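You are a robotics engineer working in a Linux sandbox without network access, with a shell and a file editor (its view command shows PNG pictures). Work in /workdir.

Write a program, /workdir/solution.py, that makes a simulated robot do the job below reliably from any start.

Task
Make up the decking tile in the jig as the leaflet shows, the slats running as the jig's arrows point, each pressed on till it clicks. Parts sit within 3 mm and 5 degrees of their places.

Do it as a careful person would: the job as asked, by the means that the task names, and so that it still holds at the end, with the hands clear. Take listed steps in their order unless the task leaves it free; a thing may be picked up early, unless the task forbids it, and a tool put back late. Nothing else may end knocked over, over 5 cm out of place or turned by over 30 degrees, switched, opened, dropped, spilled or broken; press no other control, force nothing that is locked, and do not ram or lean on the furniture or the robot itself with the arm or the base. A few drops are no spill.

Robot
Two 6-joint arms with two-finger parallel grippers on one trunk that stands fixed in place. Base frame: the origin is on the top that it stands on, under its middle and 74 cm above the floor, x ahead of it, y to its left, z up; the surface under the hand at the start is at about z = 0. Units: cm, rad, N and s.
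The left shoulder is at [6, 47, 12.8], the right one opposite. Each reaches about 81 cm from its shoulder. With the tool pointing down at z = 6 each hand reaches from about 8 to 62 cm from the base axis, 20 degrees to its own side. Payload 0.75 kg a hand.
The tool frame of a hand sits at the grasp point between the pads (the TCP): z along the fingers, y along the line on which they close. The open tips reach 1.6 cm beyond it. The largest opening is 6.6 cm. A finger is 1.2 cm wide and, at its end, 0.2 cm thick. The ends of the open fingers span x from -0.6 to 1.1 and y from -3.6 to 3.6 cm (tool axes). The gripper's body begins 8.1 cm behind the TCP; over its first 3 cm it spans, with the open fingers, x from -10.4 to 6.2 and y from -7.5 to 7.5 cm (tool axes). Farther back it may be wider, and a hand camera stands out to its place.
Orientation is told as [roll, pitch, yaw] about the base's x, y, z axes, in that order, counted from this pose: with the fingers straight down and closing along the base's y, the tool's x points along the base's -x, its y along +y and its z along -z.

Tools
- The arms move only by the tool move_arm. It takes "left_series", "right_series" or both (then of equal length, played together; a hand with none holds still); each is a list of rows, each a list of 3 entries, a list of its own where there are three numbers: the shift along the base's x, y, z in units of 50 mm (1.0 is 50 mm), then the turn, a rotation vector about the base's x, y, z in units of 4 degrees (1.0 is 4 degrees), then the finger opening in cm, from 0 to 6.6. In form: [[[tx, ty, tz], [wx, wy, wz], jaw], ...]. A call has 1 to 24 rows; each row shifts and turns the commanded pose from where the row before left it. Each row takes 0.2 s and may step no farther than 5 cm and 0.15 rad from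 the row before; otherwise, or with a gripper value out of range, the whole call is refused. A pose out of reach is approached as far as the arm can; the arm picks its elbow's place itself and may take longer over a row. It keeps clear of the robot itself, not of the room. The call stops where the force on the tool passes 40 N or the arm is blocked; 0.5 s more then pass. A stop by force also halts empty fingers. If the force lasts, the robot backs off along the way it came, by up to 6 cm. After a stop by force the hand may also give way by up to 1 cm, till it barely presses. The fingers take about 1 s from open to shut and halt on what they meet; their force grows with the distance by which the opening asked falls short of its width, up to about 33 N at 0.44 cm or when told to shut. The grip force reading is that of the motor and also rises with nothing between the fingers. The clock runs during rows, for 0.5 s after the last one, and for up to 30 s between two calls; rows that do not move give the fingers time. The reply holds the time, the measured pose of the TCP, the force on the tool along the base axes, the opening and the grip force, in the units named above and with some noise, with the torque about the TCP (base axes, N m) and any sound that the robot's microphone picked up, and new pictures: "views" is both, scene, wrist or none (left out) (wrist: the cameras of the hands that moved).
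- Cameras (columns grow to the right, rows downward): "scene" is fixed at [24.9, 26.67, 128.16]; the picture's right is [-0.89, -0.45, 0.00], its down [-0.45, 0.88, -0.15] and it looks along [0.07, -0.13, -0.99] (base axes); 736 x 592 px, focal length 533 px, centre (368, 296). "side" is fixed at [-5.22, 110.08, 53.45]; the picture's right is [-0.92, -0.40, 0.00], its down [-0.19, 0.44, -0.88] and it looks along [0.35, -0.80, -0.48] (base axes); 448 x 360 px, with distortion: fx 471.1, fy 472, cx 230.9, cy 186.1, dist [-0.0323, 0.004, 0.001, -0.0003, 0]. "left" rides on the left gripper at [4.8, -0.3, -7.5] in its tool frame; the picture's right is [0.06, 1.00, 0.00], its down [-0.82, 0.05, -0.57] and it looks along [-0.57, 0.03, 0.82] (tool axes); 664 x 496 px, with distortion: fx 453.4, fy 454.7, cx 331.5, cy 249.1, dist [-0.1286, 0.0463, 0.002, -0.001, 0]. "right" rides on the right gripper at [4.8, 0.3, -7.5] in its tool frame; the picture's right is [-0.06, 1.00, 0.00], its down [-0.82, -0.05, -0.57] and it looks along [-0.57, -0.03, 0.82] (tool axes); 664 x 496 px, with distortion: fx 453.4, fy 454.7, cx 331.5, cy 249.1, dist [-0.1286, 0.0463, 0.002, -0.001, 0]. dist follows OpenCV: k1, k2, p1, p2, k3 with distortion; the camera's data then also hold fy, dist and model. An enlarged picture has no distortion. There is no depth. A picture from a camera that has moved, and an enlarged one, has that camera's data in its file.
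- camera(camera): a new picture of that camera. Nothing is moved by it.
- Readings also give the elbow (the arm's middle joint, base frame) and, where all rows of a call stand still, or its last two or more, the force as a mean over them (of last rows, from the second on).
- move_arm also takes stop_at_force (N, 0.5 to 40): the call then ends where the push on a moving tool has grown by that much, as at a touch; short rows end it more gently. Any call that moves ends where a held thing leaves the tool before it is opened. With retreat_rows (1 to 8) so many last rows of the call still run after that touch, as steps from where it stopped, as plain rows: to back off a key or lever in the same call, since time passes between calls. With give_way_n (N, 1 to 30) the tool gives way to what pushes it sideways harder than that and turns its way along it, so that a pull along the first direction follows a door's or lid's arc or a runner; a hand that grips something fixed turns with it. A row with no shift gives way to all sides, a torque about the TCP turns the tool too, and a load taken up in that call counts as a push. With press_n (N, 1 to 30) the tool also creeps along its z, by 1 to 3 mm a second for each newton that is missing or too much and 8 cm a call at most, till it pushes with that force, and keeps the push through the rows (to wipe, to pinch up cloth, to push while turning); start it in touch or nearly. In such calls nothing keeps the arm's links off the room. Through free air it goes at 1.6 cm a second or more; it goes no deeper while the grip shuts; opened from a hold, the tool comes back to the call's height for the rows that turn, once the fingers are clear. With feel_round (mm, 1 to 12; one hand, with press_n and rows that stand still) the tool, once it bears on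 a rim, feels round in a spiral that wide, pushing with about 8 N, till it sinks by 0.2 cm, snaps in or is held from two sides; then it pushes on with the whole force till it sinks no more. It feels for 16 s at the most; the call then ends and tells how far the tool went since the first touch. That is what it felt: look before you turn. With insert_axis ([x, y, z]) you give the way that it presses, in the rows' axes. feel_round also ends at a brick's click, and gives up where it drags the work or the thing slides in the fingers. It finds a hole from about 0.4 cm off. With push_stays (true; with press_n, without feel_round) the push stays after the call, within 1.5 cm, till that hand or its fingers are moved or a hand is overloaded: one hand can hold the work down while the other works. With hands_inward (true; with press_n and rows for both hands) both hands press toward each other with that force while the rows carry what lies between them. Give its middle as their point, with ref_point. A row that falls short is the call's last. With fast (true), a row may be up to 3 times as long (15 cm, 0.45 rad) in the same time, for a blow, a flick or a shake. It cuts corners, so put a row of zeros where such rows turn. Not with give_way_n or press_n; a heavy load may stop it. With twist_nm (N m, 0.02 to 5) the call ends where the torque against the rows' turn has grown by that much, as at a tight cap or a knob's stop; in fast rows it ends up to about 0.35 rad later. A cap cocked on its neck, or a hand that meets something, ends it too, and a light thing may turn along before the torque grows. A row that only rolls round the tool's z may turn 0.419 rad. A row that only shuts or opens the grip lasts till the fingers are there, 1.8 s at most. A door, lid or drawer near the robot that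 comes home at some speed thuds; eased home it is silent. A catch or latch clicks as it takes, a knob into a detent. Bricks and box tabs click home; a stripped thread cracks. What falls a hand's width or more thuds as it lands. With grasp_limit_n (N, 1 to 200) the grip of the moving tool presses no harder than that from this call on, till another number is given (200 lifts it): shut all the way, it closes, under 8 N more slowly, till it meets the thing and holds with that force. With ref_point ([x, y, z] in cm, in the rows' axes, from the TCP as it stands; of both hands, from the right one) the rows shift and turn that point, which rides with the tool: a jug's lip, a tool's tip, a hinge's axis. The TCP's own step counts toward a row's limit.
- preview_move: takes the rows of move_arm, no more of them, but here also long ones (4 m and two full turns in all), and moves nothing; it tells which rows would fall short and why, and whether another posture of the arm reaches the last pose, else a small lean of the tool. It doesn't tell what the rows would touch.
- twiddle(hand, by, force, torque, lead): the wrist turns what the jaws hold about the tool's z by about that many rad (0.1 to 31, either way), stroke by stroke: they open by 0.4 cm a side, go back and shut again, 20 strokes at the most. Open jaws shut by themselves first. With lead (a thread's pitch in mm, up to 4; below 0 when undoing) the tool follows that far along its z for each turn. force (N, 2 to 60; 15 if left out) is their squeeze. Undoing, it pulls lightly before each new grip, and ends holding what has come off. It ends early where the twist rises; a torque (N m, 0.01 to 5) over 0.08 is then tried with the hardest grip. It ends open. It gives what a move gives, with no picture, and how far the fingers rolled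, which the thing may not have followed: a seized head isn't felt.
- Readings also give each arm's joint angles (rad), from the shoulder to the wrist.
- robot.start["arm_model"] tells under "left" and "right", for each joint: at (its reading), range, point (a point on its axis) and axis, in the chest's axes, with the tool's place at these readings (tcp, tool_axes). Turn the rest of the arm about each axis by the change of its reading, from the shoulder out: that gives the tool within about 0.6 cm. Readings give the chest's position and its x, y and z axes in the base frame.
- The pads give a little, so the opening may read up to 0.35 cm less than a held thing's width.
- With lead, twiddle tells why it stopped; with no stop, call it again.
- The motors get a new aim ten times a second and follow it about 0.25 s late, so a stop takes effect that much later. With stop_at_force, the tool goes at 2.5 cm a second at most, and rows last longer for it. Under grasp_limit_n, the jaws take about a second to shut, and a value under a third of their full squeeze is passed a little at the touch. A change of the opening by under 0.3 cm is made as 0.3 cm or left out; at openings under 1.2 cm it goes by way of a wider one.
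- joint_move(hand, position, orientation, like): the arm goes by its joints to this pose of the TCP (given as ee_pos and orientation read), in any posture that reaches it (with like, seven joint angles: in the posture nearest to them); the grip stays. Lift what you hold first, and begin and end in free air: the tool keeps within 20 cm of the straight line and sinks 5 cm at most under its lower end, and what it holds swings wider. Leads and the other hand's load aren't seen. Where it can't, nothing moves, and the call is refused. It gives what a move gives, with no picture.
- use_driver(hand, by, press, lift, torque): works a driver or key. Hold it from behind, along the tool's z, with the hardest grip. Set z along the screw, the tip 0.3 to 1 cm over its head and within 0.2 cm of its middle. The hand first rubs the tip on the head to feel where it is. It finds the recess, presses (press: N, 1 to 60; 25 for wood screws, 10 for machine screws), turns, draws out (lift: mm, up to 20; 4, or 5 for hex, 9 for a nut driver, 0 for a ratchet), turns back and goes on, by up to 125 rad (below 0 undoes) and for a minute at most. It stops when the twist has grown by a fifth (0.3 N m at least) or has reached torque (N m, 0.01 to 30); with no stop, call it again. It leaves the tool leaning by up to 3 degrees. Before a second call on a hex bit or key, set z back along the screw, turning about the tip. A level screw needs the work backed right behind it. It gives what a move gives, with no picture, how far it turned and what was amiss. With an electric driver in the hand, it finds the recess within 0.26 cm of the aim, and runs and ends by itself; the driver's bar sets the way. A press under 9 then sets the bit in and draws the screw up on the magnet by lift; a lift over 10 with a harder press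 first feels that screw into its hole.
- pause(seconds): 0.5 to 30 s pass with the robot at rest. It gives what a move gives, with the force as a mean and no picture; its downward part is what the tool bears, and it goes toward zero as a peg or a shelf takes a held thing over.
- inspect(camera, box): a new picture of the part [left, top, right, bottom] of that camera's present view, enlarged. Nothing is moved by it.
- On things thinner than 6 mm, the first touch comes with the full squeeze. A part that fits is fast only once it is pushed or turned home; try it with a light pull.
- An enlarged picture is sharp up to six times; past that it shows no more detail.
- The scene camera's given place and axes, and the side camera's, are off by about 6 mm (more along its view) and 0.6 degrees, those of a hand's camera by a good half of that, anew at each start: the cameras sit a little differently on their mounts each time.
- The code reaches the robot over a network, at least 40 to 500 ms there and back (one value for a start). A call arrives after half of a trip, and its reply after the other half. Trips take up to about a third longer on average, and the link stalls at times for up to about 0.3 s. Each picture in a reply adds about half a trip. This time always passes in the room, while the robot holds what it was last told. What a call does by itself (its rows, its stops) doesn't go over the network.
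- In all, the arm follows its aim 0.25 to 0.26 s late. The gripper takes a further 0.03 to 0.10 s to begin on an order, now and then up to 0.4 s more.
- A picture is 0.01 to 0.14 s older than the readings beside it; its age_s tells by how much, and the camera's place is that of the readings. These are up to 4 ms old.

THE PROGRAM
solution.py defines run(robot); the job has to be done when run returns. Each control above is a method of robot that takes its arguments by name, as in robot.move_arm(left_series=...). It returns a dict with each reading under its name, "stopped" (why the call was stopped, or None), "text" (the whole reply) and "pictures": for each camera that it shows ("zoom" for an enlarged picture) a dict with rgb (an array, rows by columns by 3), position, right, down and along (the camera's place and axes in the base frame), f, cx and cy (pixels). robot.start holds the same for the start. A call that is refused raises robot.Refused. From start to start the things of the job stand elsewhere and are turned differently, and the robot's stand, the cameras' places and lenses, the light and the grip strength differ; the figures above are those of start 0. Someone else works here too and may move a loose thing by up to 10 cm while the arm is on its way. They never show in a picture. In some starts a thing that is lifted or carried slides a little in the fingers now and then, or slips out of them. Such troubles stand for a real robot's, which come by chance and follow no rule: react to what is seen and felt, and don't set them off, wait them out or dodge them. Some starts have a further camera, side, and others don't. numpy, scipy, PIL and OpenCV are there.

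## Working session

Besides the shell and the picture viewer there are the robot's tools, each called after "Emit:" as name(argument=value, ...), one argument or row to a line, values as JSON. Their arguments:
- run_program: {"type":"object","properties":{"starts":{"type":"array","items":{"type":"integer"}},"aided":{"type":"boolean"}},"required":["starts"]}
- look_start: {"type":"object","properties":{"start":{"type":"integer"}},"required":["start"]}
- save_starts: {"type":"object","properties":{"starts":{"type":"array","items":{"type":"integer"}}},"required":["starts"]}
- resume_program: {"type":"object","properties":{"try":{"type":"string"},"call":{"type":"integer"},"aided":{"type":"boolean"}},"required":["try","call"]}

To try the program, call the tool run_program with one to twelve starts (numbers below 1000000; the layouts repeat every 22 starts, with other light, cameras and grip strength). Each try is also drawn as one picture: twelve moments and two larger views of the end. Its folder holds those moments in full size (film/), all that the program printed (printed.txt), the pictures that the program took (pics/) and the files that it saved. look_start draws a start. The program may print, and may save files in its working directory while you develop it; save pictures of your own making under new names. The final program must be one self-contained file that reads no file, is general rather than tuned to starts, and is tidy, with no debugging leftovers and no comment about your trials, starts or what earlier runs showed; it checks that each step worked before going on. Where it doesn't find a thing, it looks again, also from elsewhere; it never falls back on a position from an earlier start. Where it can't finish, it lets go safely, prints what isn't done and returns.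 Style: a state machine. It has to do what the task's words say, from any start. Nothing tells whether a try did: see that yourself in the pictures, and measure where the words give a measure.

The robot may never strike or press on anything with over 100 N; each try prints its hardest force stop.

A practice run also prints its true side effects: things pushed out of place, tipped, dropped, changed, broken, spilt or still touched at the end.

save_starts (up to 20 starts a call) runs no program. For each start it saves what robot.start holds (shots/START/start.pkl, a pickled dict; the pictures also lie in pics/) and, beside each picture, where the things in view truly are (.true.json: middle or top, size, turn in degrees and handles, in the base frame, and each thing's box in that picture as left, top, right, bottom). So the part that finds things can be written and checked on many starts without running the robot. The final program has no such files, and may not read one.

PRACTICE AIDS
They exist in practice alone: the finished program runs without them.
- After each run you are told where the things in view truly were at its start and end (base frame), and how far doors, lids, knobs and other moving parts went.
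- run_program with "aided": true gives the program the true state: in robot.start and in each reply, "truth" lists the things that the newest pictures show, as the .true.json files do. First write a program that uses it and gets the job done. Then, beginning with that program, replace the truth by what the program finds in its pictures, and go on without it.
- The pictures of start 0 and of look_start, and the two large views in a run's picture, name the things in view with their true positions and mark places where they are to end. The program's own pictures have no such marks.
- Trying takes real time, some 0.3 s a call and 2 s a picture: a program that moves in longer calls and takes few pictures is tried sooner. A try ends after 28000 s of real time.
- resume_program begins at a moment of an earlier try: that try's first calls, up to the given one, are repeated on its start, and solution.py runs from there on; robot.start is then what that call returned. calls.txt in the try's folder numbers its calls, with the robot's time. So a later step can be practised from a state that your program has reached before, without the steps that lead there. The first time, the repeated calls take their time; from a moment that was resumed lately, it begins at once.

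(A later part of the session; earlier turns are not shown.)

```bash
cd /workdir && cat src/60_planner.py
```

```text
# ---------------------------------------------------------------- planning

class Terrain:
    """Height maps of what stands on the table: exact, with a tight margin, and with a wide one.

    Tall things get the wide margin in both.
    """

    CELL, CORNER, SIZE = 0.25, np.array([-30.0, -95.0]), np.array([500, 760])

    def __init__(self, shoulders, low, tall, margin):
        low, high = self.draw(low), self.draw(tall)
        posts = [((0, 0), 3, 4.8), ((0, 0), 99, 2.6)]  # the mast, then the arms' bases
        for shoulder in shoulders:
            posts += [(shoulder[:2], 1.5, 10), (shoulder[:2], 18, 9.3)]
        for centre, height, radius in posts:
            cv2.circle(high, self.cell(np.array(centre))[::-1].tolist(), int(radius / self.CELL), height, -1)
        self.exact = np.maximum(low, high)
        self.tight = np.maximum(self.widen(low, self.CELL), self.widen(high, margin))
        self.wide = self.widen(self.exact, margin)

    def cell(self, points):
        return np.clip(((points[..., :2] - self.CORNER) / self.CELL + 0.5).astype(int), 0, self.SIZE - 1)

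    def widen(self, heights, margin):
        size = 2 * round(margin / self.CELL) + 1
        return cv2.dilate(heights, cv2.getStructuringElement(cv2.MORPH_ELLIPSE, (size, size)))

    def draw(self, bodies):
        heights = np.zeros(self.SIZE, 'f4')
        for body in bodies:
            outline, solids = apply(body.pose, body.shape.points), body.solids().astype('f4')
            (i0, j0), (i1, j1) = self.cell(outline.min(0) - 2), self.cell(outline.max(0) + 2)
            xy = (np.mgrid[i0:i1, j0:j1].transpose(1, 2, 0) * self.CELL + self.CORNER).astype('f4')
            for planes in solids:
                slope = np.where(np.abs(planes[:, 2]) < 1e-6, 1e-6, planes[:, 2])
                z = (planes[:, 3] - xy @ planes[:, :2].T) / slope
                top, bottom = z[..., slope > 0].min(-1), z[..., slope < 0].max(-1)
                heights[i0:i1, j0:j1] = np.maximum(heights[i0:i1, j0:j1], np.where(top > bottom, top, 0))
        return heights

    def height(self, layer, points):
        cells = self.cell(points)
        return layer[cells[..., 0], cells[..., 1]]

    def gap(self, layer, poses, hull):
        """For each pose, the least height of the hull's points over the layer."""
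        points = apply_each(poses, hull)
        return (points[..., 2] - self.height(layer, points)).min(-1)

    def free_spots(self, underside, symmetry):
        """Poses on the table at which a part has room."""
        yaws = np.arange(0, 2 * np.pi / symmetry - 0.01, np.pi / 8)
        spots = levels(*np.meshgrid(np.arange(5, 65, 2.5), np.arange(-45, 46, 2.5), yaws, indexing='ij'))
        return spots[self.gap(self.wide, spots, underside) > -0.1]

    def strain(self, arm, tools, lift, opening=None, spare=0.7):
        """The cost of each pose of the tool, with room to lift it; infinite where it can't be had.

        The fingers are minded if their opening is given.
        """
        reach, play, mast = np.minimum(arm.chain.margins(tools), arm.chain.margins(raised(tools, lift)))
        cost = penalty(reach - spare, 4.5) + 0.5 * penalty(play - 0.1, 0.25) + 0.5 * penalty(mast, 3)
        free = np.isfinite(cost)
        poses = tools[free]
        crowding = (0.5 * penalty(self.gap(self.tight, poses, BODY_HULL) - 0.3, 1.5)
                    + 0.3 * (self.gap(self.wide, poses, BODY_HULL) < 0))
        if opening is not None:
            crowding += np.where(self.gap(self.tight, poses, finger_hull(opening - 0.6)) < -0.05, np.inf, 0)
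            crowding += 0.6 * (self.gap(self.tight, poses, finger_hull(opening + 0.3)) < -0.05)
        cost[free] += crowding
        return cost

    def route(self, arm, target, hull):
        """Readings that take the tool to the target, if need be by way of an upright pose; or None."""
        chain, start = arm.chain, arm.tool()
        waist = chain.joints(np.array([start, target]))[:, 0].mean().clip(-0.9, 0.9)
        upright = hand_pose((*(chain.shoulder + 30 * rot_z(waist)[:, 0])[:2], 16), waist)
        for stops in ((start, target), (start, upright, target)):
            legs = [self.leg(chain, A, B, hull) for A, B in zip(stops, stops[1:])]
            if all(legs):
                return [arm.joints(T) for leg in legs for T in leg]
        return None

    def leg(self, chain, origin, target, hull):
        """Poses of the tool from the origin to the target, low over what is in the way; or None."""

        def describe(T):
            x, y, _ = chain.wrist(T)
            waist, yaw = np.arctan2(y, x), heading(T @ frame(DOWN))
            tilt = rotation_vector(rot_z(-yaw) @ T[:3, :3] @ DOWN)
            return np.r_[waist, np.hypot(x, y), apply(T, TIP)[2], wrap(yaw - waist), tilt]

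        def compose(waist, radius, height, yaw, *tilt):
            R = rot_z(waist + yaw) @ rotation(tilt) @ DOWN
            x, y, _ = chain.shoulder + radius * rot_z(waist)[:, 0] + chain.hand * R[:, 2]
            return frame(R, (x, y, height - R[2] @ TIP))

        start, end = describe(origin), describe(target)
        change = np.abs(end - start)
        length = np.hypot(change[0] * max(start[1], end[1]), change[1]) + 12 * change[3:].sum()
        t = np.linspace(0, 1, int(length / 3) + 3)
        distance = np.abs(t - t[:, None]) * max(length, 3)
        ceiling = np.maximum(self.wide, MAT_THICK + PIN_HEIGHT)  # a part may have been moved anywhere
        best, least = None, np.inf
        for (early, late), tuck, arch in itertools.product(((0, 1), (0, 0.5), (0.5, 1)), (0, 4, 10, 20), (0, 8)):
            turn = np.clip((t - early) / (late - early), 0, 1)
            way = start + (end - start) * np.c_[t, t, t, turn, turn, turn, turn]
            way[:, 1:3] += np.sin(np.pi * t)[:, None] * (-tuck, arch)
            poses = np.array([compose(*station) for station in way])
            need = np.maximum(1.2 - self.gap(ceiling, poses, hull), 0)
            need[[0, -1]] = np.maximum(-self.gap(self.tight, poses[[0, -1]], hull), 0).clip(0, 2)
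            lift = (need - 0.7 * distance).max(1)
            poses[:, 2, 3] += lift
            reach, play, mast = np.array(chain.margins(poses))[:, 1:-1].min(1)
            cost = (0.02 * tuck + 0.1 * arch + 0.05 * (late - early < 1) + 0.1 * lift.max()
                    + penalty(reach - 0.4, 1.5) + penalty(play - 0.04, 0.2) + penalty(mast, 2))
            if cost < least:
                best, least = [*poses, target], cost
        return best

    def viewpoints(self, arm, point, distances):
        """The poses of the tool from which its camera looks at the point, the easiest first."""
        tools = []
        for yaw, pitch, distance in itertools.product(np.arange(16) * np.pi / 8, (-0.35, 0, 0.3), distances):
            camera = hand_pose((0, 0, 0), yaw, pitch) @ arm.seat
            tools.append(shifted(camera, point - distance * camera[:3, 2] - camera[:3, 3]) @ inverse(arm.seat))
        tools = np.array(tools)
        cost = self.strain(arm, tools, 2) + penalty(self.gap(self.wide, tools, finger_hull(FULL_OPEN)) - 4, 2)
        order = np.argsort(cost)
        return list(tools[order[cost[order] < 1]])


class Planner:
    """How parts of one kind get to their places, if need be by way of free spots on the table."""

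    LIFT = 2.6

    def __init__(self, terrain, arms, kind, places):
        self.terrain, self.arms, self.kind = terrain, arms, kind
        self.spots = terrain.free_spots(kind.underside, kind.shape.symmetry)
        if kind is kind.upright:
            self.goals = np.array([place.pose for place in places])
            self.surcharges = np.array([place.surcharge for place in places])
        else:  # its goal is to be tipped over, where it has ample room to land and is easy to fetch again
            landings = terrain.free_spots(kind.upright.underside * (1.4, 1.8, 1), 1)[::5]
            self.goals = landings @ kind.tipping
            self.surcharges = np.repeat(Planner(terrain, arms, kind.upright, places).hardship(landings)[:, None], 2, 1)
        at_spots = np.array([self.on_table(arm, self.spots, kind.grips).min(1) + kind.awkward for arm in arms])
        at_goals = np.array([self.at_goals(arm, kind.grips).min(1) + 3 * kind.awkward for arm in arms])
        self.holding = at_goals.min(1)  # for each arm and grip, the cost of getting a held part home
        for _ in range(2):
            self.from_spots = 1 + (at_spots + self.holding[:, None]).min((0, 2))
            self.holding = np.minimum(self.holding, (1.5 * at_spots + self.from_spots[:, None]).min(1, initial=np.inf))

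    def tools(self, poses, grips):
        """The tool's poses, by pose of the part, turn of its symmetry, and grip."""
        return poses[:, None, None] @ self.kind.turns[:, None] @ grips

    def on_table(self, arm, poses, grips, fingers=True):
        return self.terrain.strain(arm, self.tools(poses, grips), self.LIFT, self.kind.opening if fingers else None)

    def at_goals(self, arm, grips):
        cost = self.terrain.strain(arm, self.tools(self.goals, grips), self.kind.hover)
        return 2 * cost + self.surcharges[:, self.arms.index(arm), None, None]

    def fetching(self, poses, fingers=True):
        """The cost of getting a part home from each pose, by pose, arm, turn and grip."""
        cost = np.stack([self.on_table(arm, poses, self.kind.grips, fingers) for arm in self.arms], 1)
        return cost + self.kind.awkward + self.holding[:, None]

    def pick(self, pose, surcharge, fingers):
        """The best way to take up a part at this pose: (cost, arm, turn, number of the grip)."""
        cost = self.fetching(pose[None], fingers)[0] + surcharge[:, None]
        side, turn, grip = np.unravel_index(cost.argmin(), cost.shape)
        return cost.min(), self.arms[side], self.kind.turns[turn], grip

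    def deliver(self, arm, grip, origin, awkward):
        """Where a part that is held so goes next, the best first: (number of the goal or None, pose)."""
        at_goals = self.at_goals(arm, grip[None])[..., 0] + 3 * awkward
        on_table = 1.5 * (self.on_table(arm, self.spots, grip[None])[..., 0] + awkward)
        poses = np.concatenate([self.goals, self.spots])[:, None] @ self.kind.turns
        cost = np.concatenate([at_goals, on_table + np.minimum(self.from_spots, 50)[:, None]])
        cost += 0.002 * np.linalg.norm(poses[..., :2, 3] - origin[:2, 3], axis=-1)
        cost -= 0.03 * poses[..., :2, 0] @ origin[:2, 0]
        best = np.unravel_index(np.argsort(cost, None)[:12], cost.shape)
        return [(i if i < len(self.goals) else None, poses[i, j]) for i, j in zip(*best) if np.isfinite(cost[i, j])]

    def hardship(self, poses):
        """For each pose of a part, the cost of fetching it, or else more the farther it is out of reach."""
        reach, play, mast = np.stack([arm.chain.margins(self.tools(poses, self.kind.grips)) for arm in self.arms], 2)
        lack = np.maximum(2 - reach, 0) + 6 * np.maximum(0.2 - play, 0) + np.maximum(-mast, 0)
        distance = np.min([np.linalg.norm(poses[:, :3, 3] - arm.chain.shoulder, axis=1) for arm in self.arms], 0)
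        cost = np.minimum(self.fetching(poses).min((1, 2, 3)), 12)
        return cost + lack.min((1, 2, 3)) + 2 * np.maximum(distance - 64, 0)


class Pusher:
    """Plans a stroke of the shut fingers that slides a part toward where it can be gripped.

    The planner's terrain leaves the part out. A stroke is a row: x, y and yaw of the fingertips
    in the part's frame as it begins, their shift along x and y, and the number of their tilt.
    """

    FINGERS = finger_hull(0, np.arange(0, 3.7, 0.2))[1::2]
    SPARE = 0.35  # of the arm's reach
    DOUBTS = (0.45, 0, 0), (0.35, 0.3, 0.1), (0.5, -0.3, -0.1)  # friction, error of reach and of height

    def __init__(self, planner, terrain, pose):
        self.planner, self.terrain, self.pose = planner, terrain, pose
        self.half, self.top = planner.kind.underside.max(0)[:2], planner.kind.shape.probes[0, 0, 2]
        pitches = np.radians((30, 0, -25, -38, -46, -52, -56, -58))
        shares = np.interp(-pitches, (0.6, 0.9), (0.3, 0.7))  # fingers that lie flat touch only near the top
        self.tilts = np.array([hand_over((0, 0, share * self.top), 0, pitch) for pitch, share in zip(pitches, shares)])
        self.awkward = pitches ** 2 + shares

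    def gains(self, poses):
        """How much easier the part is to fetch from these poses, less for running into other things."""
        terrain, poses = self.planner.terrain, np.concatenate([[self.pose], poses])
        points = apply_each(poses, self.planner.kind.underside)
        overlap = (terrain.height(terrain.exact, points) > points[..., 2] + 0.2).sum(1)
        hardship = self.planner.hardship(poses) + 3 * np.maximum(overlap, overlap[0])
        return hardship[0] - hardship[1:]

    def ends(self, strokes, share):
        """The tool's poses in the part's frame, after this share of each stroke."""
        x, y, yaw, dx, dy, tilt = strokes.T
        return levels(x + share * dx, y + share * dy, yaw) @ self.tilts[tilt.astype(int)]

    def sunk(self, points, heights):
        """How deep the fingers' points are behind each pair of the part's sides."""
        return np.where(heights[..., None] < self.top, self.half - np.abs(points), -9)

    def outcome(self, strokes, friction, reach, height, steps=30):
        """Where the part comes to lie. It rubs on the table near its corners."""
        fingers = apply_each(self.ends(strokes, 0), self.FINGERS + (0, 0, reach))
        under = self.sunk(fingers[..., :2], fingers[..., 2]).min(2) > 0
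        heights = fingers[..., 2] + np.where(under, self.top + 0.01 - fingers[..., 2], height).max(1, keepdims=True)
        moved, rows = np.tile(np.eye(4), (len(strokes), 1, 1)), np.arange(len(strokes))
        gyration, step = 0.85 * self.half @ self.half, strokes[:, 3:5] / steps
        for count in range(1, steps + 1):
            points = (fingers[..., :2] + (count * step - moved[:, :2, 3])[:, None]) @ moved[:, :2, :2]
            sunk = self.sunk(points, heights)
            deepest = sunk.min(2).argmax(1)
            point, sunk = points[rows, deepest], sunk[rows, deepest]
            normal = -np.sign(point) * np.eye(2)[sunk.argmin(1)]
            tangent, lever = normal[:, ::-1] * (-1, 1), point[:, ::-1] * (-1, 1) / np.sqrt(gyration)
            a, b = (lever * normal).sum(1), (lever * tangent).sum(1)
            depth, slip = np.maximum(sunk.min(1), 0), ((step[:, None] @ moved[:, :2, :2])[:, 0] * tangent).sum(1)
            sticking = np.arctan2((1 + a * a) * slip - a * b * depth, (1 + b * b) * depth - a * b * slip)
            drag = np.tan(np.clip(sticking, -np.arctan(friction), np.arctan(friction)))
            push = depth / (1 + a * a + a * b * drag)
            moved = moved @ levels(*(push[:, None] * (normal + drag[:, None] * tangent)).T,
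                                   push * (a + drag * b) / np.sqrt(gyration))
        return self.pose @ moved

    def costs(self, arm, strokes, doubts):
        """Those of the strokes that can be made and do some good, and their costs.

        The fingers come down beside the part; at a pinch their sloping backs may bear on its edge.
        """
        terrain = self.planner.terrain
        fingers = apply_each(self.ends(strokes, 0), self.FINGERS)
        room, ample = (-self.sunk(fingers[..., :2], fingers[..., 2] / share).min(2).max(1) for share in (0.75, 1.15))
        cost = penalty(room - 0.3, 0.6) + 0.7 * (ample < 0.3) + self.awkward[strokes[:, 5].astype(int)]
        for share, obstacles, lift, opening in ((0, terrain, 1.6, 1.2), (1, terrain, 1.6, 1.2), (0.5, terrain, 0, 1.2),
                                                (0, self.terrain, 0, None)):
            strokes, cost = strokes[np.isfinite(cost)], cost[np.isfinite(cost)]
            cost += obstacles.strain(arm, self.pose @ self.ends(strokes, share), lift, opening, self.SPARE) / 4
        for doubt in doubts:
            strokes, cost = strokes[np.isfinite(cost)], cost[np.isfinite(cost)]
            gain = self.gains(self.outcome(strokes, *doubt))
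            cost -= np.where((gain > 0.2) | (doubt != doubts[0]), 2 * gain / len(doubts), -np.inf)
        return strokes[np.isfinite(cost)], cost[np.isfinite(cost)]

    def draw(self, arm, rng, count=16000):
        """Strokes at random from all round the part, as far as the arm reaches."""
        outward = np.arctan2(*-apply(inverse(self.pose), arm.chain.shoulder)[1::-1])
        for inside, outside, _ in self.planner.kind.shape.probes[..., :2]:
            inward = np.arctan2(*(inside - outside)[::-1]) + rng.uniform(-1.2, 1.2, count)
            strokes = np.c_[outside + (outside - inside) * rng.random((count, 1)) + rng.uniform(-0.8, 0.8, (count, 2)),
                            outward + 0.35 * rng.standard_cauchy(count),
                            rng.uniform(2, 9, (count, 1)) * np.c_[np.cos(inward), np.sin(inward)],
                            rng.integers(len(self.tilts), size=count)]
            reach, play, mast = arm.chain.margins(self.pose @ self.ends(strokes, 0))
            yield strokes[(reach > self.SPARE) & (play > 0.1) & (mast > 0)][:120]

    def stroke(self, rng):
        """The best of many strokes that are drawn and then varied: (arm, from, to), or None."""
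        best, least = None, np.inf
        for arm in self.planner.arms:
            strokes, cost = self.costs(arm, np.vstack(list(self.draw(arm, rng))), self.DOUBTS[:1])
            for scatter in (1, 0.6, 0.3):
                strokes = np.tile(strokes[np.argsort(cost)[:10]], (30, 1))
                strokes[10:, :5] += scatter * rng.normal(size=strokes[10:, :5].shape) * (0.5, 0.5, 0.15, 1.2, 1.2)
                strokes, cost = self.costs(arm, strokes, self.DOUBTS)
            if cost.min(initial=np.inf) < least:
                ends = [self.pose @ self.ends(strokes, share)[cost.argmin()] for share in (0, 1)]
                best, least = (arm, *ends), cost.min()
        return best
```

```bash
cd /workdir && python - <<'E'
import cv2, numpy as np
ims=[]
for n in ['000','007','041','154','197','446','500','521','532','543','550','560','571','582','591','600']:
    im=cv2.imread(f'runs/044_start239/pics/{n}_scene.png')[0:260,380:700]
    cv2.putText(im,n,(5,250),0,.7,(0,255,255),2); ims.append(im)
cv2.imwrite('tmp/a.png',np.vstack([np.hstack(ims[i:i+4]) for i in range(0,16,4)]))
E
cat src/70_world.py
```

```text
# ---------------------------------------------------------------- what is known of the table

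TABLE = (-8, 88, -78, 78)
FIXED = np.zeros((6, 6))
FLAT = spread(0.5, 0.02, 0.002, 0.05)  # doubt about a part that lies on the table
PERCHED = spread(0.7, 0.8, 0.12, 0.1)  # and about one that lies on something else


class Part(Body):
    """Its status is 'lost', 'loose', 'held', 'seated' (in the jig) or 'clicked' (one with its mat)."""

    def __init__(self, belief, kind):
        super().__init__(belief, kind.shape, np.eye(4), FIXED)
        self.kind, self.status, self.perched = kind, 'lost', False
        self.surcharge = np.zeros((2, len(kind.grips)))  # for each arm and grip, from failures
        self.place = None
        self.tone = None  # of its upper face in the scene picture
        self.pressed = False  # in vain, as it lies now
        self.strayed = False  # it was lost once, and may lie any way up

    def become(self, kind):
        if kind is not self.kind:
            self.kind, self.shape, self.surcharge = kind, kind.shape, np.zeros((2, len(kind.grips)))

    def lies(self, pose, perched):
        self.status, self.perched = 'loose', perched
        self.put(pose, FIXED)

    def lose(self):
        self.status, self.strayed = 'lost', True
        self.put(self.pose, FIXED)
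        self.become(self.kind.upright)

    def coincides(self, pose, distance):
        turn = wrap(heading(pose) - heading(self.pose), 2 * np.pi / self.kind.shape.symmetry)
        return apart(pose, self.pose) < distance and abs(turn) < 0.2


class Place:
    """Where a part belongs, on the jig or on a mat."""

    def __init__(self, kind, base, offset):
        self.kind, self.base, self.offset = kind, base, offset
        self.surcharge = np.zeros(2)  # for each arm, from failures

    @property
    def pose(self):
        return self.base.pose @ self.offset


class World:
    def __init__(self, robot):
        self.robot, self.belief = robot, Belief()
        self.arms = [Arm(robot, side, self.belief) for side in ('left', 'right')]
        self.camera = FixedCamera(self.belief, None, View(robot.start['pictures']['scene']).given_pose, FIXED)
        self.jig = Body(self.belief, jig_shape(), np.eye(4), FIXED)
        self.leaflet = Body(self.belief, leaflet_shape(), np.eye(4), FIXED)
        self.fixtures = []  # the jig and the leaflet, once they are found
        self.parts = [Part(self.belief, kind) for kind in KINDS for _ in range(kind.count)]
        self.places = []  # those still to be filled
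        self.tidy = None  # the scene as it looked after the latest place was filled
        self.refuted = []  # poses at which a close look has shown no part since then

    def having(self, *status):
        return [part for part in self.parts if part.status in status]

    def standing(self):
        return self.fixtures + self.having('loose', 'seated')

    def terrain(self, margin=1.5, without=()):
        low = [body for body in self.standing() if body is not self.leaflet and body not in without]
        tall = [body for body in self.fixtures if body is self.leaflet]
        return Terrain([arm.chain.shoulder for arm in self.arms], low, tall, margin)

    def scene(self):
        return View(self.robot.camera(camera='scene')['pictures']['scene'])

    def fit(self, view, eye, bodies, least=0.6, seek=True):
        """Fit the bodies to the view. Returns how well they were found, or 0 with nothing changed."""
        saved = self.belief.save()
        others = [body for body in self.standing() + self.having('held')
                  if body not in bodies and (apart(body.pose, bodies[0].pose) < 30 or body is self.leaflet)]
        share = fit(view, eye, bodies, others, seek)
        if share >= least:
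            return share
        self.belief.restore(saved)
        return 0.0

    def refit(self, view, eye, body, pose, doubt, least=0.6, seek=True):
        """Fit one body afresh from this guess, and hold it fixed there."""
        body.put(pose, doubt)
        share = self.fit(view, eye, [body], least, seek)
        body.put(body.pose, FIXED)
        return share

    def find_fixture(self, view, eye, body, height, area, yaws=None):
        """Find the jig or the leaflet."""
        before = body.pose
        for _, pose in view.outlines(eye.camera(), body.shape, area, height, 0.6, yaws)[:3]:
            if self.refit(view, eye, body, pose, FLAT, 0.5):
                self.fixtures += [] if body in self.fixtures else [body]
                return True
        body.put(before, FIXED)
        return False

    def find_leaflet(self, view):
        leaflet = self.leaflet
        if leaflet not in self.fixtures or not self.refit(view, self.camera, leaflet, leaflet.pose, FLAT, 0.5):
            self.find_fixture(view, self.camera, leaflet, 0, (30, 85, -45, 45), np.radians(np.arange(-40, 41, 2.5)))

    def read_arrows(self, view, eye):
        """For each quarter of the jig the heading of its arrow, or None if one of them isn't clear."""
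        brightness, arrows = np.log(view.rgb.mean(2) + 6), {}
        along, across = np.r_[-2.4:-0.8:0.2, 1:2.5:0.2], np.arange(-0.3, 0.31, 0.1)
        for i, j in CORNERS:
            lines = []
            for yaw in (0, np.pi / 2):
                camera = inverse(self.jig.pose @ level(i * ARROW_CENTRE, j * ARROW_CENTRE, 0, yaw)) @ eye.camera()
                lines.append(view.ground(brightness, camera, along, across, 0).min(1).mean())
            if not abs(lines[0] - lines[1]) > 0.15:
                return None
            arrows[i, j] = np.argmin(lines) * np.pi / 2
        return arrows

    def lay_out(self, arrows):
        self.jig.shape = jig_shape(arrows)
        self.places = [Place(JOINER, self.jig, level(0, 0, -POCKET_DEPTH))]
        self.places += [Place(MAT, self.jig, level(i * MAT_CENTRE, j * MAT_CENTRE, 0, yaw))
                        for (i, j), yaw in arrows.items()]

    def place_under(self, part):
        """The open place that the part lies in, if any."""
        kind = part.kind
        for place, turn in itertools.product(self.places, kind.turns):
            miss = apply(inverse(place.pose @ turn) @ part.pose, kind.underside) - kind.underside
            if place.kind is kind and (np.abs(miss) < kind.leeway).all():
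                return place
        return None

    def forget_play(self):
        """What sits in the jig has some play there, which is measured anew each time."""
        for part in self.having('seated'):
            part.put(part.place.pose, spread(0.06, 0.005, 0.001, 0.006))

    def fill(self, place, part):
        self.places.remove(place)
        part.place, self.tidy, self.refuted = place, None, []
        if place.base is self.jig:
            part.status = 'seated'
            part.put(place.pose, FIXED)
        else:
            part.status = 'clicked'
            part.put(place.pose, FIXED)
            place.base.shape = place.base.shape.joined(part.shape, place.offset)
        if part.kind is MAT:
            self.places += [Place(DARK if row else PALE, part, level(0, row * SLAT_PITCH, SLAT_SEAT))
                            for row in (-1, 0, 1)]

    def confirm(self, view):
        """Check in the scene picture that the parts on the table are still where they were."""
        for part in self.having('loose'):
            if not (part.perched or self.refit(view, self.camera, part, part.pose, FLAT / 4, 0.65, False)
                    or self.veiled(self.camera, apply(part.pose, part.shape.probes[:, 0])) > 0.1):
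                part.lose()

    def veiled(self, eye, points):
        """The share of the points that the arms may hide from this eye."""
        to_camera = inverse(eye.camera())
        arms = np.concatenate([arm.solids() for arm in self.arms if arm is not eye])
        return np.mean(hidden(apply(to_camera, points), move_solids(to_camera, arms)))

    def credit(self, pose):
        """How far a find at this pose is trusted."""
        return 0.75 ** sum(apart(pose, other) < 2 for other in self.refuted)

    def try_as(self, view, eye, part, guess, doubt):
        """Fit a lost part from a level guess: (how well it was found, pose)."""
        return max(((self.refit(view, eye, part, guess @ level(0, 0, 0, turn), doubt, 0.4), part.pose)
                    for turn in ((0, np.pi / 2) if part.kind is MAT else (0,))), key=lambda trial: trial[0])

    def discover(self, view, eye, area, cell=0.4):
        """Look in this view for lost parts that lie clear on the table."""
        camera, terrain = eye.camera(), self.terrain()
        if self.leaflet in self.fixtures:
            view.masks = np.concatenate([view.masks, move_solids(inverse(camera), self.leaflet.solids())])
        candidates = [(score, kind, pose) for kind in {part.kind for part in self.having('lost')}
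                      for score, pose in view.outlines(camera, kind.shape, area, 0, cell)[:30] if score > 0.45]
        for _, kind, guess in sorted(candidates, key=lambda candidate: -candidate[0]):
            lost = [part for part in self.having('lost') if part.kind is kind]
            face = apply(guess, kind.shape.probes[:, 0])
            if not lost or np.mean(terrain.height(terrain.exact, face) > 0.5) > 0.1 or self.veiled(eye, face) > 0.7:
                continue
            part = min(lost, key=lambda part: apart(part.pose, guess))
            share, pose = self.try_as(view, eye, part, guess, FLAT)
            if share * self.credit(pose) > 0.65:
                part.lies(pose, False)
                part.tone = view.tone_at(apply(inverse(camera), face)) if part.tone is None else part.tone
                terrain = self.terrain()

    def discover_fallen(self, view, part):
        """Look for a lost part on and against other things, by what is new in the scene picture."""
        camera, terrain, masks = self.camera.camera(), self.terrain(), view.masks
        known = np.concatenate([body.solids() for body in self.arms + self.having('loose')])
        view.masks = np.concatenate([masks, move_solids(inverse(camera), known)])
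        finds = [(score * self.credit(pose) ** 2, kind, pose) for kind in (part.kind, part.kind.on_side) if kind
                 for score, pose in view.arrivals(self.tidy, part.tone, camera, kind.shape, TABLE, 2)[:4]]
        finds = [find for find in finds if find[0] > 0.1]
        view.masks = masks
        if finds:
            _, kind, guess = max(finds, key=lambda find: find[0] * len(find[1].shape.face()))
            beneath = terrain.height(terrain.exact, apply(guess, kind.shape.face()))
            guess = along_sight(camera, guess, np.percentile(beneath, 75))
            part.become(kind)
            share, pose = self.try_as(view, self.camera, part, guess, PERCHED)
            part.lies(levelled(pose, max(pose[2, 3], 0)) if share > 0.6 else guess, True)

    def examine(self, view, eye, part):
        """Fit a loose part in a close view. One that has fallen may lean, or lie on its side or its back."""
        start = levelled(part.pose, part.pose[2, 3])
        part.put(part.pose, PERCHED if part.perched else FLAT)
        if not self.fit(view, eye, [part], 0.9 if part.perched or part.strayed else 0.6):
            merit, kind, pose = max(self.poises(view, eye, part, start), key=lambda trial: trial[0])
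            if merit < 0.55:
                return False
            part.become(kind)
            part.perched = lean(pose) > 0.07 or pose[2, 3] > 0.5
            part.put(*((pose, PERCHED / 9) if part.perched else (levelled(pose, 0), FLAT)))
            if not self.fit(view, eye, [part], 0.55):
                return False
        if part.strayed and part.kind.on_back and view.shows_hole(inverse(part.pose) @ eye.camera()):
            part.become(part.kind.on_back)
        return True

    def poises(self, view, eye, part, start):
        """Try the ways in which a part may lie near this level pose: (merit, kind, pose) of each."""
        side = part.kind.upright.on_side
        flat = part.kind.upright if part.kind is side else part.kind
        guesses = [(flat, roll, pitch) for roll in (0, -0.3, 0.3, -0.65, 0.65) for pitch in (0, -0.22, 0.22)]
        guesses += [(side, roll, 0) for roll in (0, -0.3, 0.3) if side]
        saved = self.belief.save()
        for kind, roll, pitch in guesses:
            pose = start @ frame(rot_y(pitch) @ rot_x(roll))
            part.shape = kind.shape
            part.put(raised(pose, max(-apply(pose, kind.underside)[:, 2].min(), 0)), PERCHED)
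            share, pose = self.fit(view, eye, [part]), part.pose
            part.shape = part.kind.shape
            self.belief.restore(saved)
            sunk = max(-0.3 - apply(pose, kind.underside)[:, 2].min(), 0)
            faint = 1 - view.contrast(kind.shape, inverse(eye.camera()) @ pose) if side else 0
            yield share - sunk - 0.1 * lean(pose) - 0.25 * faint, kind, pose


def along_sight(camera, pose, height):
    """The pose, slid along the camera's line of sight to this height."""
    sight = camera[:3, 3] - pose[:3, 3]
    return shifted(pose, sight * (height - pose[2, 3]) / sight[2])
```

View /workdir/tmp/a.png

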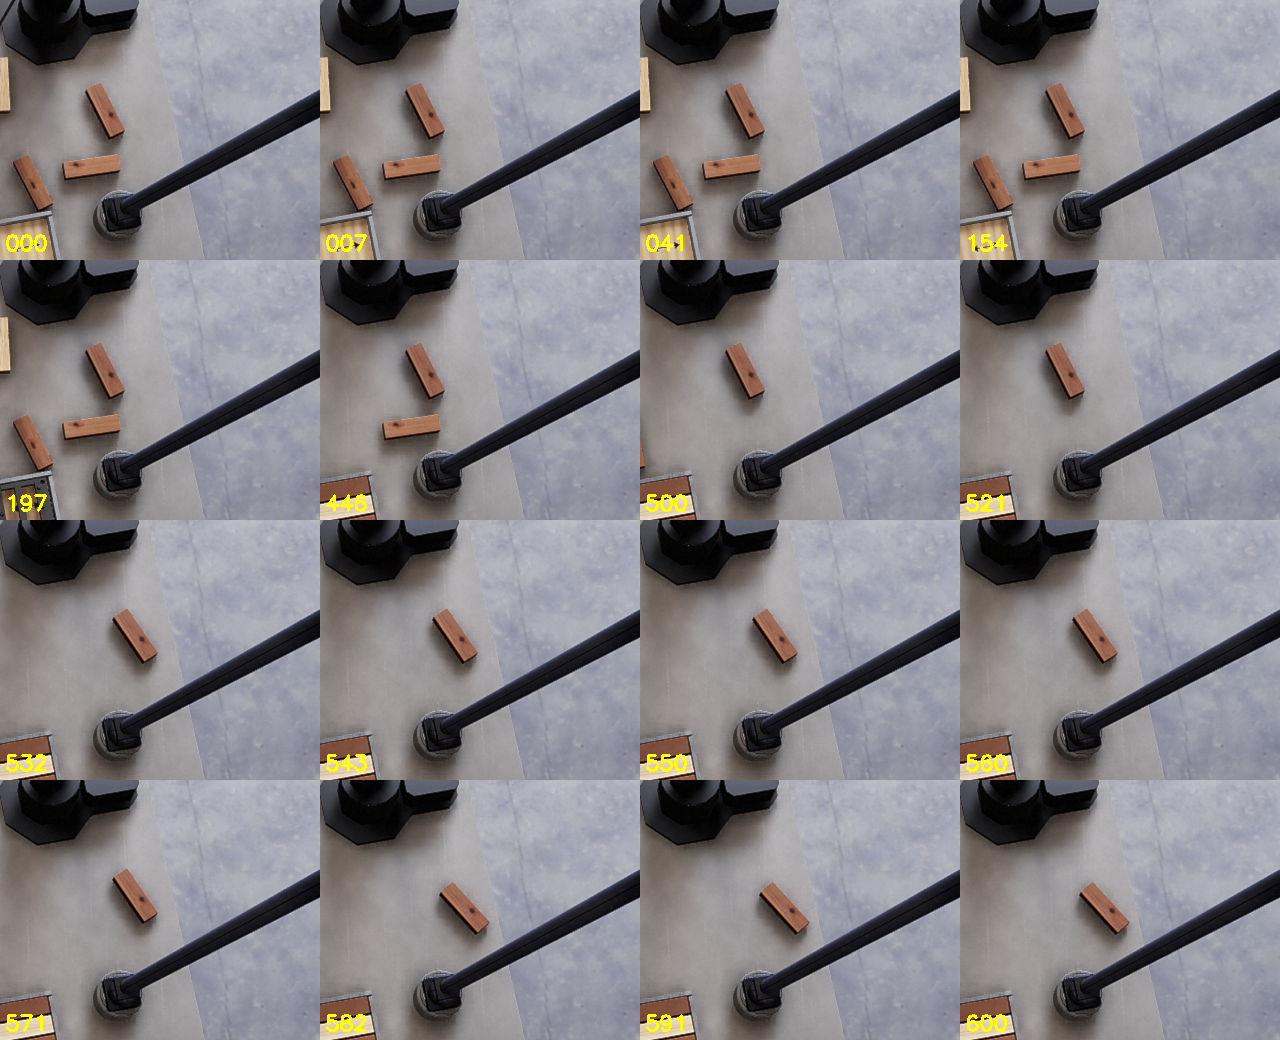

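```bash
cd /workdir && ls -d runs/*_start19 runs/*_start63 runs/*_start85 runs/*_start217 runs/*_start41 2>/dev/null; for r in 034_start85 041_start217; do echo == $r; grep -E "==|>>|!!| to \[" runs/$r/log.txt | cut -c1-170 | tail -22; done; cat dev/lib.py | head -80
```

```text
runs/015_start19
runs/024_start19
runs/025_start19
runs/026_start19
runs/027_start63
runs/034_start85
runs/038_start85
runs/039_start217
runs/041_start217
== 034_start85
    to [25 -12.5 0 90 0]
  == dark15 [25.1 -12.6 0 89.8 0] left pitch 20 off [0 0 0.9] 
    to [17.5 16.3 2.9 90.3 0]
  == dark14 [62.4 -28 0 90.3 0] right pitch 20 off [0 0 0.9] 
  >> DROP dark14 [55.6 -23.5 3.7 90.5 0.5]
  !! CARRY -> SURVEY
  == dark14 [55.9 -23.5 0 93 0] right pitch 0 off [0 0 0.8] 
    to [22.5 -7.5 0 180 0]
  == dark14 [22.9 -7.5 0 179.9 0] left pitch 0 off [0 0 0.8] 
    to [21.7 7.8 2.9 -179.8 0]
  == dark16 [3.7 -12.2 0 -1.8 0] right pitch -38 off [0 0 1.1] 
  >> DROP dark16 [4.8 -11.2 6 -8.7 44.7]
  !! CARRY -> SURVEY
  == dark16 [4.4 -11.8 0 160.7 0] right pitch -30 off [-1.5 0 1] 
    to [25 -12.5 0 90 0]
  == dark16 [25.3 -12.4 0 90.1 0] left pitch 20 off [0 0 0.9] 
    to [34.3 12.2 2.9 0.4 0.1]
  >> push [-1.8 -24.1 0 105 0] right pitch -52 yaw -177 from [-4.6 -25.9 1.6] to [7.9 -25.4 1.6]
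  == dark9 [10.1 -23.1 0 106.8 0] right pitch -20 off [0 0 0.9] 
    to [20 -12.5 0 67.5 0]
  == dark9 [20.3 -12.4 0 67.4 0] left pitch 20 off [0 0 0.9] 
    to [34.3 20.4 2.9 0.2 0.1]
== 041_start217
    to [30.1 3.6 2.9 89.8 0.1]
  == dark11 [54.4 -32.5 0 88.6 0] right pitch 20 off [0 0 0.9] 
    to [38.4 3.7 2.9 -90 0.1]
  == dark15 [25.8 -28.4 0 88.6 0] right pitch 0 off [0 0 0.8] 
    to [20 -12.5 0 67.5 0]
  == dark15 [20.3 -12.6 0 67.6 0] left pitch 20 off [0 0 0.9] 
    to [21.7 7.8 2.9 0.4 0.1]
  == dark16 [33.1 -29.3 0 80.9 0] right pitch 0 off [0 0 0.8] 
    to [20 -12.5 0 67.5 0]
  == dark16 [20.2 -12.6 0 67.6 0] left pitch 20 off [0 0 0.9] 
    to [17.6 16.2 2.9 90.1 0.1]
  == dark14 [3.6 -12 0 -1.3 0] right pitch -38 off [0 0 1.1] 
    to [25.6 16.3 2.9 -89.8 0.1]
  == dark12 [62.4 -28.2 0 90.6 0] right pitch 20 off [0 0 0.9] 
    to [25 -12.5 0 90 0]
  == dark12 [25.3 -12.6 0 89.8 0] left pitch 20 off [0 0 0.9] 
    to [34.2 12.3 2.9 0.2 0.1]
  >> push [-1.9 -24 0 103.5 0] right pitch -58 yaw -170 from [-5.5 -28.4 1.7] to [6 -24.7 1.7]
  == dark13 [7.4 -20.3 0 128.4 0] right pitch 20 off [0 0 0.9] 
    to [25 -12.5 0 90 0]
  == dark13 [25.2 -12.6 0 90.2 0] left pitch 20 off [0 0 0.9] 
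    to [34.2 20.5 2.9 0.6 0.2]
import glob,sys,pickle,time,os
for _f in sorted(glob.glob('/workdir/src/*.py')): exec(compile(open(_f).read(),_f,'exec'))
np.set_printoptions(precision=2,suppress=True,linewidth=200)
def overlay(view,eye,bodies,others=(),g=.65):
    im=(255*(view.rgb/255.)**g).astype('u1'); e=Edges(view,eye,list(bodies),list(others))
    if len(e.pixels):
        pl,st=view.steps_across(e.pixels,e.normals,e.hues,8); _,m=nearest_steps(pl,st,np.zeros(len(pl)),1.2)
        for u,k in zip(e.pixels,m): cv2.circle(im,(int(u[0]*8),int(u[1]*8)),8,(0,255,0) if k>.25 else (255,0,255),-1,cv2.LINE_AA,3)
    return im
def montage(ims,nc,sc,name='/workdir/tmp/a.png'):
    ims=[cv2.resize(i,(int(664*sc),int(496*sc)),interpolation=cv2.INTER_AREA) for i in ims]
    while len(ims)%nc: ims.append(ims[0]*0)
    cv2.imwrite(name,np.vstack([np.hstack(ims[k:k+nc]) for k in range(0,len(ims),nc)])[...,::-1])
ARROWS={(1,1):0,(-1,-1):0,(1,-1):np.pi/2,(-1,1):np.pi/2}
def mm(d): return np.round(np.r_[d[:3]*10,np.degrees(d[3:])],1)
def show(T): return np.round(np.r_[T[:3,3],np.degrees([heading(T),lean(T)])],2)
def fmt(a): return '['+' '.join('%g'%x for x in np.round(a,1)+0.)+']'
def save_state(robot,obj,name):
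    class P(pickle.Pickler):
        def persistent_id(s,o):
            if o is robot: return 'robot'
            if isinstance(o,Kind): return o.name+('' if o is o.upright else '/on_back' if o is o.upright.on_back else '/on_side')
            if isinstance(o,Planner): return 'planner'
    with open(name,'wb') as f: P(f).dump(obj)
def load_state(robot,name):
    class U(pickle.Unpickler):
        def persistent_load(s,i): return {'robot':robot,'planner':None,**{k.name:k for k in KINDS},**{k.name+'/'+v:getattr(k,v) for k in (PALE,DARK) for v in ('on_back','on_side')}}[i]
    return U(open(name,'rb')).load()

NAMES={'joiner':'corner joiner','mat':'tile mat','pale slat':'pale slat','dark slat':'dark slat'}
def true_pose(truth,body):
    k=body.kind; c=apply(body.pose,(0,0,1.1 if k is MAT else .9)); c=[(np.linalg.norm(t['centre']-c),t) for t in truth if t['name']==NAMES[k.name]]
    if not c: return None
    d,t=min(c,key=lambda o:o[0])
    if d>2.5: return None
    yaw=heading(body.pose)+wrap(np.radians(t['yaw'])-heading(body.pose),2*np.pi/k.shape.symmetry)
    return level(*t['centre'][:2],t['centre'][2]-(1.1 if k is MAT else .9),yaw)
def true_error(j):
    tr=j.arm.reply.get('truth')
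    if not tr or j.place is None or j.place.base is j.world.jig: return None
    if isinstance(tr,dict): tr=tr['things']
    A,B=true_pose(tr,j.place.base),true_pose(tr,j.part)
    if A is None or B is None: return None
    D=A@j.place.offset@j.turn; d=difference(D,B); R=rot_z(heading(j.arm.tool()@frame(DOWN))).T@D[:3,:3]
    return np.r_[10*R@d[:3],np.degrees(d[5])]
```

```bash
cd /workdir && cat src/50_arm.py; sed -n 1,200p src/20_shapes.py | grep -n "class Kind" 
```

```text
# ---------------------------------------------------------------- the arms

STILL = np.zeros(3), np.zeros(3)  # a row that neither shifts nor turns
WAIST_RANGE = -1.335, 1.125  # how far the trunk lets an arm turn inward and outward


class Chain:
    """Kinematics of one arm: waist, shoulder, elbow, forearm roll, wrist pitch, wrist roll."""

    def __init__(self, model, chest):
        points = np.array(model['point'])
        upper = points[3] - points[1]
        self.shoulder = np.array(chest) + points[1]
        self.upper = np.linalg.norm(upper)
        self.fore = np.linalg.norm(points[5] - points[3])
        self.hand = np.linalg.norm(model['tcp'] - points[5])
        forward = np.cross(model['axis'][1], (0, 0, 1))
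        self.crook = np.arctan2(upper @ forward, upper[2]) - model['at'][1]
        self.low, self.high = np.array(model['range'])[[0, 1, 3, 4, 5, 6]].T
        self.low[4] = 0.12  # a wrist that gets straight flips over
        self.low[0], self.high[0] = sorted(np.sign(self.shoulder[1]) * np.array(WAIST_RANGE))

    def links(self, q):
        """The places of the elbow and the wrist, and the tool's axes."""
        waist = rot_z(q[0])
        elbow = self.shoulder + self.upper * (waist @ rot_y(q[1] + self.crook))[:, 2]
        forearm = waist @ rot_y(q[1] + q[2])
        return elbow, elbow + self.fore * forearm[:, 2], forearm @ rot_z(q[3]) @ rot_y(q[4]) @ rot_z(q[5])

    def forward(self, q):
        _, wrist, axes = self.links(q)
        return frame(axes, wrist + self.hand * axes[:, 2])

    def wrist(self, T):
        """The wrist's place from the shoulder, for one pose of the tool or many."""
        return T[..., :3, 3] - self.hand * T[..., :3, 2] - self.shoulder

    def joints(self, T):
        x, y, z = np.moveaxis(self.wrist(T), -1, 0)
        a, b = self.upper, self.fore
        d = np.clip(np.sqrt(x * x + y * y + z * z), 1, a + b - 1e-6)
        waist, dip = np.arctan2(y, x), np.arctan2(np.hypot(x, y), z)
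        upper = dip - np.arccos((a * a + d * d - b * b) / (2 * a * d)) - self.crook
        fore = dip + np.arccos((b * b + d * d - a * a) / (2 * b * d))
        c, s, cf, sf = np.cos(waist), np.sin(waist), np.cos(fore), np.sin(fore)
        forearm = np.stack([c * cf, s * cf, -sf, -s, c, 0 * c, c * sf, s * sf, cf], -1)
        M = forearm.reshape(*d.shape, 3, 3) @ T[..., :3, :3]
        return np.stack([waist, upper, fore - upper, np.arctan2(M[..., 1, 2], M[..., 0, 2]),
                         np.arccos(np.clip(M[..., 2, 2], -1, 1)), np.arctan2(M[..., 2, 1], -M[..., 2, 0])], -1)

    def margins(self, T):
        """What is left of the reach (cm), of the joints' ranges (rad) and between forearm and mast (cm)."""
        wrist, q = self.wrist(T), self.joints(T)
        flat = wrist[..., :2]
        along = np.clip(flat @ -self.shoulder[:2] / np.square(flat).sum(-1), 0, 1)
        return (self.upper + self.fore - np.linalg.norm(wrist, axis=-1),
                (np.minimum(q - self.low, self.high - q) * (4, 8, 1, 1, 1, 1)).min(-1),
                np.linalg.norm(self.shoulder[:2] + along[..., None] * flat, axis=-1) - 8)

    def load(self, q):
        """In proportion to the weight that shoulder, elbow and wrist bear, about 1 when stretched."""
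        elbow, wrist, axes = self.links(q)
        out = np.array([np.cos(q[0]), np.sin(q[0]), 0])
        a, b, c = (elbow - self.shoulder) @ out, (wrist - elbow) @ out, 9 * axes[:, 2] @ out
        return np.array([0, (2.2 * a + 1.5 * b + 0.9 * c) / 100, (1.5 * b + 0.9 * c) / 50, 0, c / 10, 0])


class Arm:
    """One arm with its camera. Its state is what the readings miss: joint offsets, the joints'
    bending under load, a passing error of the tool's pose, and the camera's seat."""

    OFFSET, BEND, SLACK, MOUNT = slice(0, 6), slice(6, 12), slice(12, 18), slice(18, 24)
    SLACK_COV = spread(0.06, 0.06, 0.003, 0.003)
    JERK = np.array([1.5, 2.0, 2.5, 1.5, 1.7, 1.5]) * 1e-3  # scatter of a joint that breaks loose

    def __init__(self, robot, side, belief):
        self.robot, self.side, self.belief = robot, side, belief
        self.chain = Chain(robot.start['arm_model'][side], robot.start['chest position'])
        self.read(robot.start)
        self.seat = inverse(self.chain.forward(self.q)) @ View(robot.start['pictures'][side]).given_pose
        self.state = np.zeros(24)
        doubt = np.r_[0.012, 0.012, 0.018, 0.04, 0.04, 0.04, 0, 0.008, 0.01, 0, 0.012, 0,
                      np.sqrt(np.diag(self.SLACK_COV)), [0.3] * 3, [0.006] * 3]
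        self.index = belief.enrol(self, np.diag(doubt ** 2))
        self.restart()
        self.aim = self.aim_for(self.q)
        self.jaw = FULL_OPEN
        self.looked_from = self.q
        self.clicked = False  # set by the sound of a click
        self.pops = []  # where the tool was when something was heard to come loose

    def correct(self, step):
        self.state = self.state + step

    def read(self, reply):
        roll, pitch, yaw = reply[self.side + '_orientation']
        pose = frame(rot_z(yaw) @ rot_y(pitch) @ rot_x(roll) @ DOWN, reply[self.side + '_ee_pos'])
        self.q = self.chain.joints(pose)
        self.opening = reply[self.side + '_grip_width']
        self.reply = reply

    def error(self, q):
        return self.state[self.OFFSET] + self.state[self.BEND] * self.chain.load(q)

    def tool(self, q=None):
        """The tool's true pose at these readings."""
        q = self.q if q is None else q
        return nudge(self.chain.forward(q + self.error(q)), self.state[self.SLACK])

    def camera(self):
        return self.tool() @ nudge(self.seat, self.state[self.MOUNT])

    def solids(self):
        """Boxes round the links."""
        elbow, wrist, _ = self.chain.links(self.q)
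        ends = [self.chain.shoulder * (1, 1, 0), self.chain.shoulder, elbow, wrist, self.tool()[:3, 3]]
        solids = []
        for a, b, half in zip(ends, ends[1:], (9, 7, 6, 9)):
            axes = np.linalg.svd((b - a)[None])[2].T
            length = np.linalg.norm(b - a) / 2 + 3
            solids.append(move_solids(frame(axes, (a + b) / 2), box(-length, length, -half, half, -half, half)))
        return np.array(solids)

    def joints(self, T):
        """The readings at which the tool is truly at T."""
        q = self.chain.joints(T @ inverse(nudge(np.eye(4), self.state[self.SLACK])))
        return q - self.error(q)

    def send(self, rows, **options):
        """Play rows of (shift, turn); those beyond one call's length go first, without the options."""
        series = [[list(shift / 5), list(np.degrees(turn) / 4), self.jaw] for shift, turn in rows]
        short = False
        while series and not short:
            count = (len(series) - 1) % 24 + 1
            batch, series = series[:count], series[count:]
            self.read(self.robot.move_arm(**{self.side + '_series': batch}, **({} if series else options)))
            sounds = ' '.join(line for line in self.reply['text'].splitlines() if line.startswith('heard'))
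            self.clicked |= 'snap' in sounds
            self.pops += [self.tool()] * ('pop' in sounds)
            short = bool(self.reply['stopped']) or 'out of reach' in self.reply['text']
        if short:
            self.restart()
        return not short

    def restart(self):
        """The robot has changed the commanded pose itself: count on from where the arm is."""
        self.lead, self.goal, self.aim = np.zeros(6), self.q, self.q

    def aim_for(self, q):
        """The command that brings the joints to q: it makes up for their sag and their friction."""
        load = self.chain.load(q)[1]
        sag = np.array([0, 2 + 20 * load, 8, 0, 2, 0])
        friction = np.array([2, 1.5 + 15 * load, 7, 3, 4, 2.5])
        return q + (friction * self.lead - sag) * 1e-3

    def follow(self, path, rest=0, touching=False, **options):
        """Go through these readings, one per row.

        A move that ends in free air also tells how far the joints trail their aim.
        """
        rows = []
        for q in path:
            self.lead = np.where(np.abs(q - self.goal) > 2e-4, np.sign(q - self.goal), self.lead)
            aim = self.aim_for(q)
            A, B = self.chain.forward(self.aim), self.chain.forward(aim)
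            shift, turn = B[:3, 3] - A[:3, 3], rotation_vector(B[:3, :3] @ A[:3, :3].T)
            parts = int(max(np.linalg.norm(shift) / 4.9, np.linalg.norm(turn) / 0.148)) + 1
            rows += [(shift / parts, turn / parts)] * parts
            self.aim, self.goal = aim, q
        done = self.send(rows + [STILL] * rest, **options)
        if done and not touching:
            self.aim, self.goal = self.aim_for(self.q), self.q
        if self.jaw and 'left the tool' in (self.reply['stopped'] or ''):  # as it should: it was let go
            reached = np.linalg.norm(np.array(path) - self.q, axis=1).argmin()
            return self.follow(path[reached:], rest, touching, **options)
        return done

    def rows_between(self, a, b, step):
        """Readings from a to b, straight in joint space, at most step apart."""
        poses = [self.chain.forward(a + (b - a) * t) for t in np.linspace(0, 1, 5)]
        moves = np.array([difference(A, B) for A, B in zip(poses, poses[1:])])
        count = 4 * max(np.linalg.norm(moves[:, :3], axis=1).max() / step,
                        np.linalg.norm(moves[:, 3:], axis=1).max() / 0.125)
        return [a + (b - a) * t for t in np.linspace(0, 1, int(count) + 2)[1:]]

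    def travel(self, stations, step=3.5, **options):
        path, before = [], self.q
        for q in stations:
            path += self.rows_between(before, q, step)
            before = q
        return self.follow(path, **options)

    def line(self, T, step=1.0, **options):
        """Take the tool straight to T."""
        start = self.tool()
        move = difference(start, T)
        count = int(max(np.linalg.norm(move[:3]) / step, np.linalg.norm(move[3:]) / 0.1)) + 1
        return self.follow([self.joints(nudge(start, move * k / count)) for k in range(1, count + 1)],
                           **options)

    def settle(self, T, part, tolerance, tries=6):
        """Bring a frame that rides on the tool (part) to T, within the six tolerances.

        Joints stick and then jump, so each correction uses only those that promise a gain.
        """
        for attempt in range(tries + 1):
            miss = difference(T, self.tool() @ part) / tolerance
            if np.abs(miss).max() < 1 or attempt == tries:
                break
            rates = np.array([difference(T, self.tool(self.q + 1e-4 * axis) @ part) / tolerance - miss
                              for axis in np.eye(6)]).T / 1e-4
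            options = []
            for used in itertools.product((False, True), repeat=6):
                if any(used):
                    A = rates * used
                    step = -np.linalg.solve(A.T @ A + 100 * np.eye(6), A.T @ miss)
                    cost = np.square(miss + A @ step).sum() + np.square(A * self.JERK).sum()
                    options.append((cost, step))
            if not self.follow([self.q + min(options, key=lambda option: option[0])[1]]):
                break
        return np.abs(miss).max()

    def grip(self, opening, **options):
        self.jaw = float(np.clip(opening, 0, FULL_OPEN))
        return self.send([STILL], **options)

    def push_down(self, force, rows, shift=STILL[0], **options):
        """Go down till the tool bears with this force, and keep that up for so many rows of this shift."""
        self.send([(shift, STILL[1])] * rows, press_n=force, insert_axis=[0, 0, -1], **options)
        self.restart()

    def view(self):
        """The picture that came with the last move, or else a new one."""
        if self.side not in self.reply['pictures']:
            self.grip(self.jaw, views='wrist')
        view = View(self.reply['pictures'].pop(self.side))
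        view.masks = move_solids(inverse(self.camera()) @ self.tool(), finger_solids(self.opening))
        keep = np.exp(-np.linalg.norm((self.q - self.looked_from) * (2, 2, 2, 1, 1, 0.5)) - 0.02)
        self.state[self.SLACK] *= keep
        self.belief.fade(self.index[self.SLACK], keep)
        self.belief.loosen(self.index[self.SLACK], (1 - keep ** 2) * self.SLACK_COV)
        self.looked_from = self.q
        return view
```

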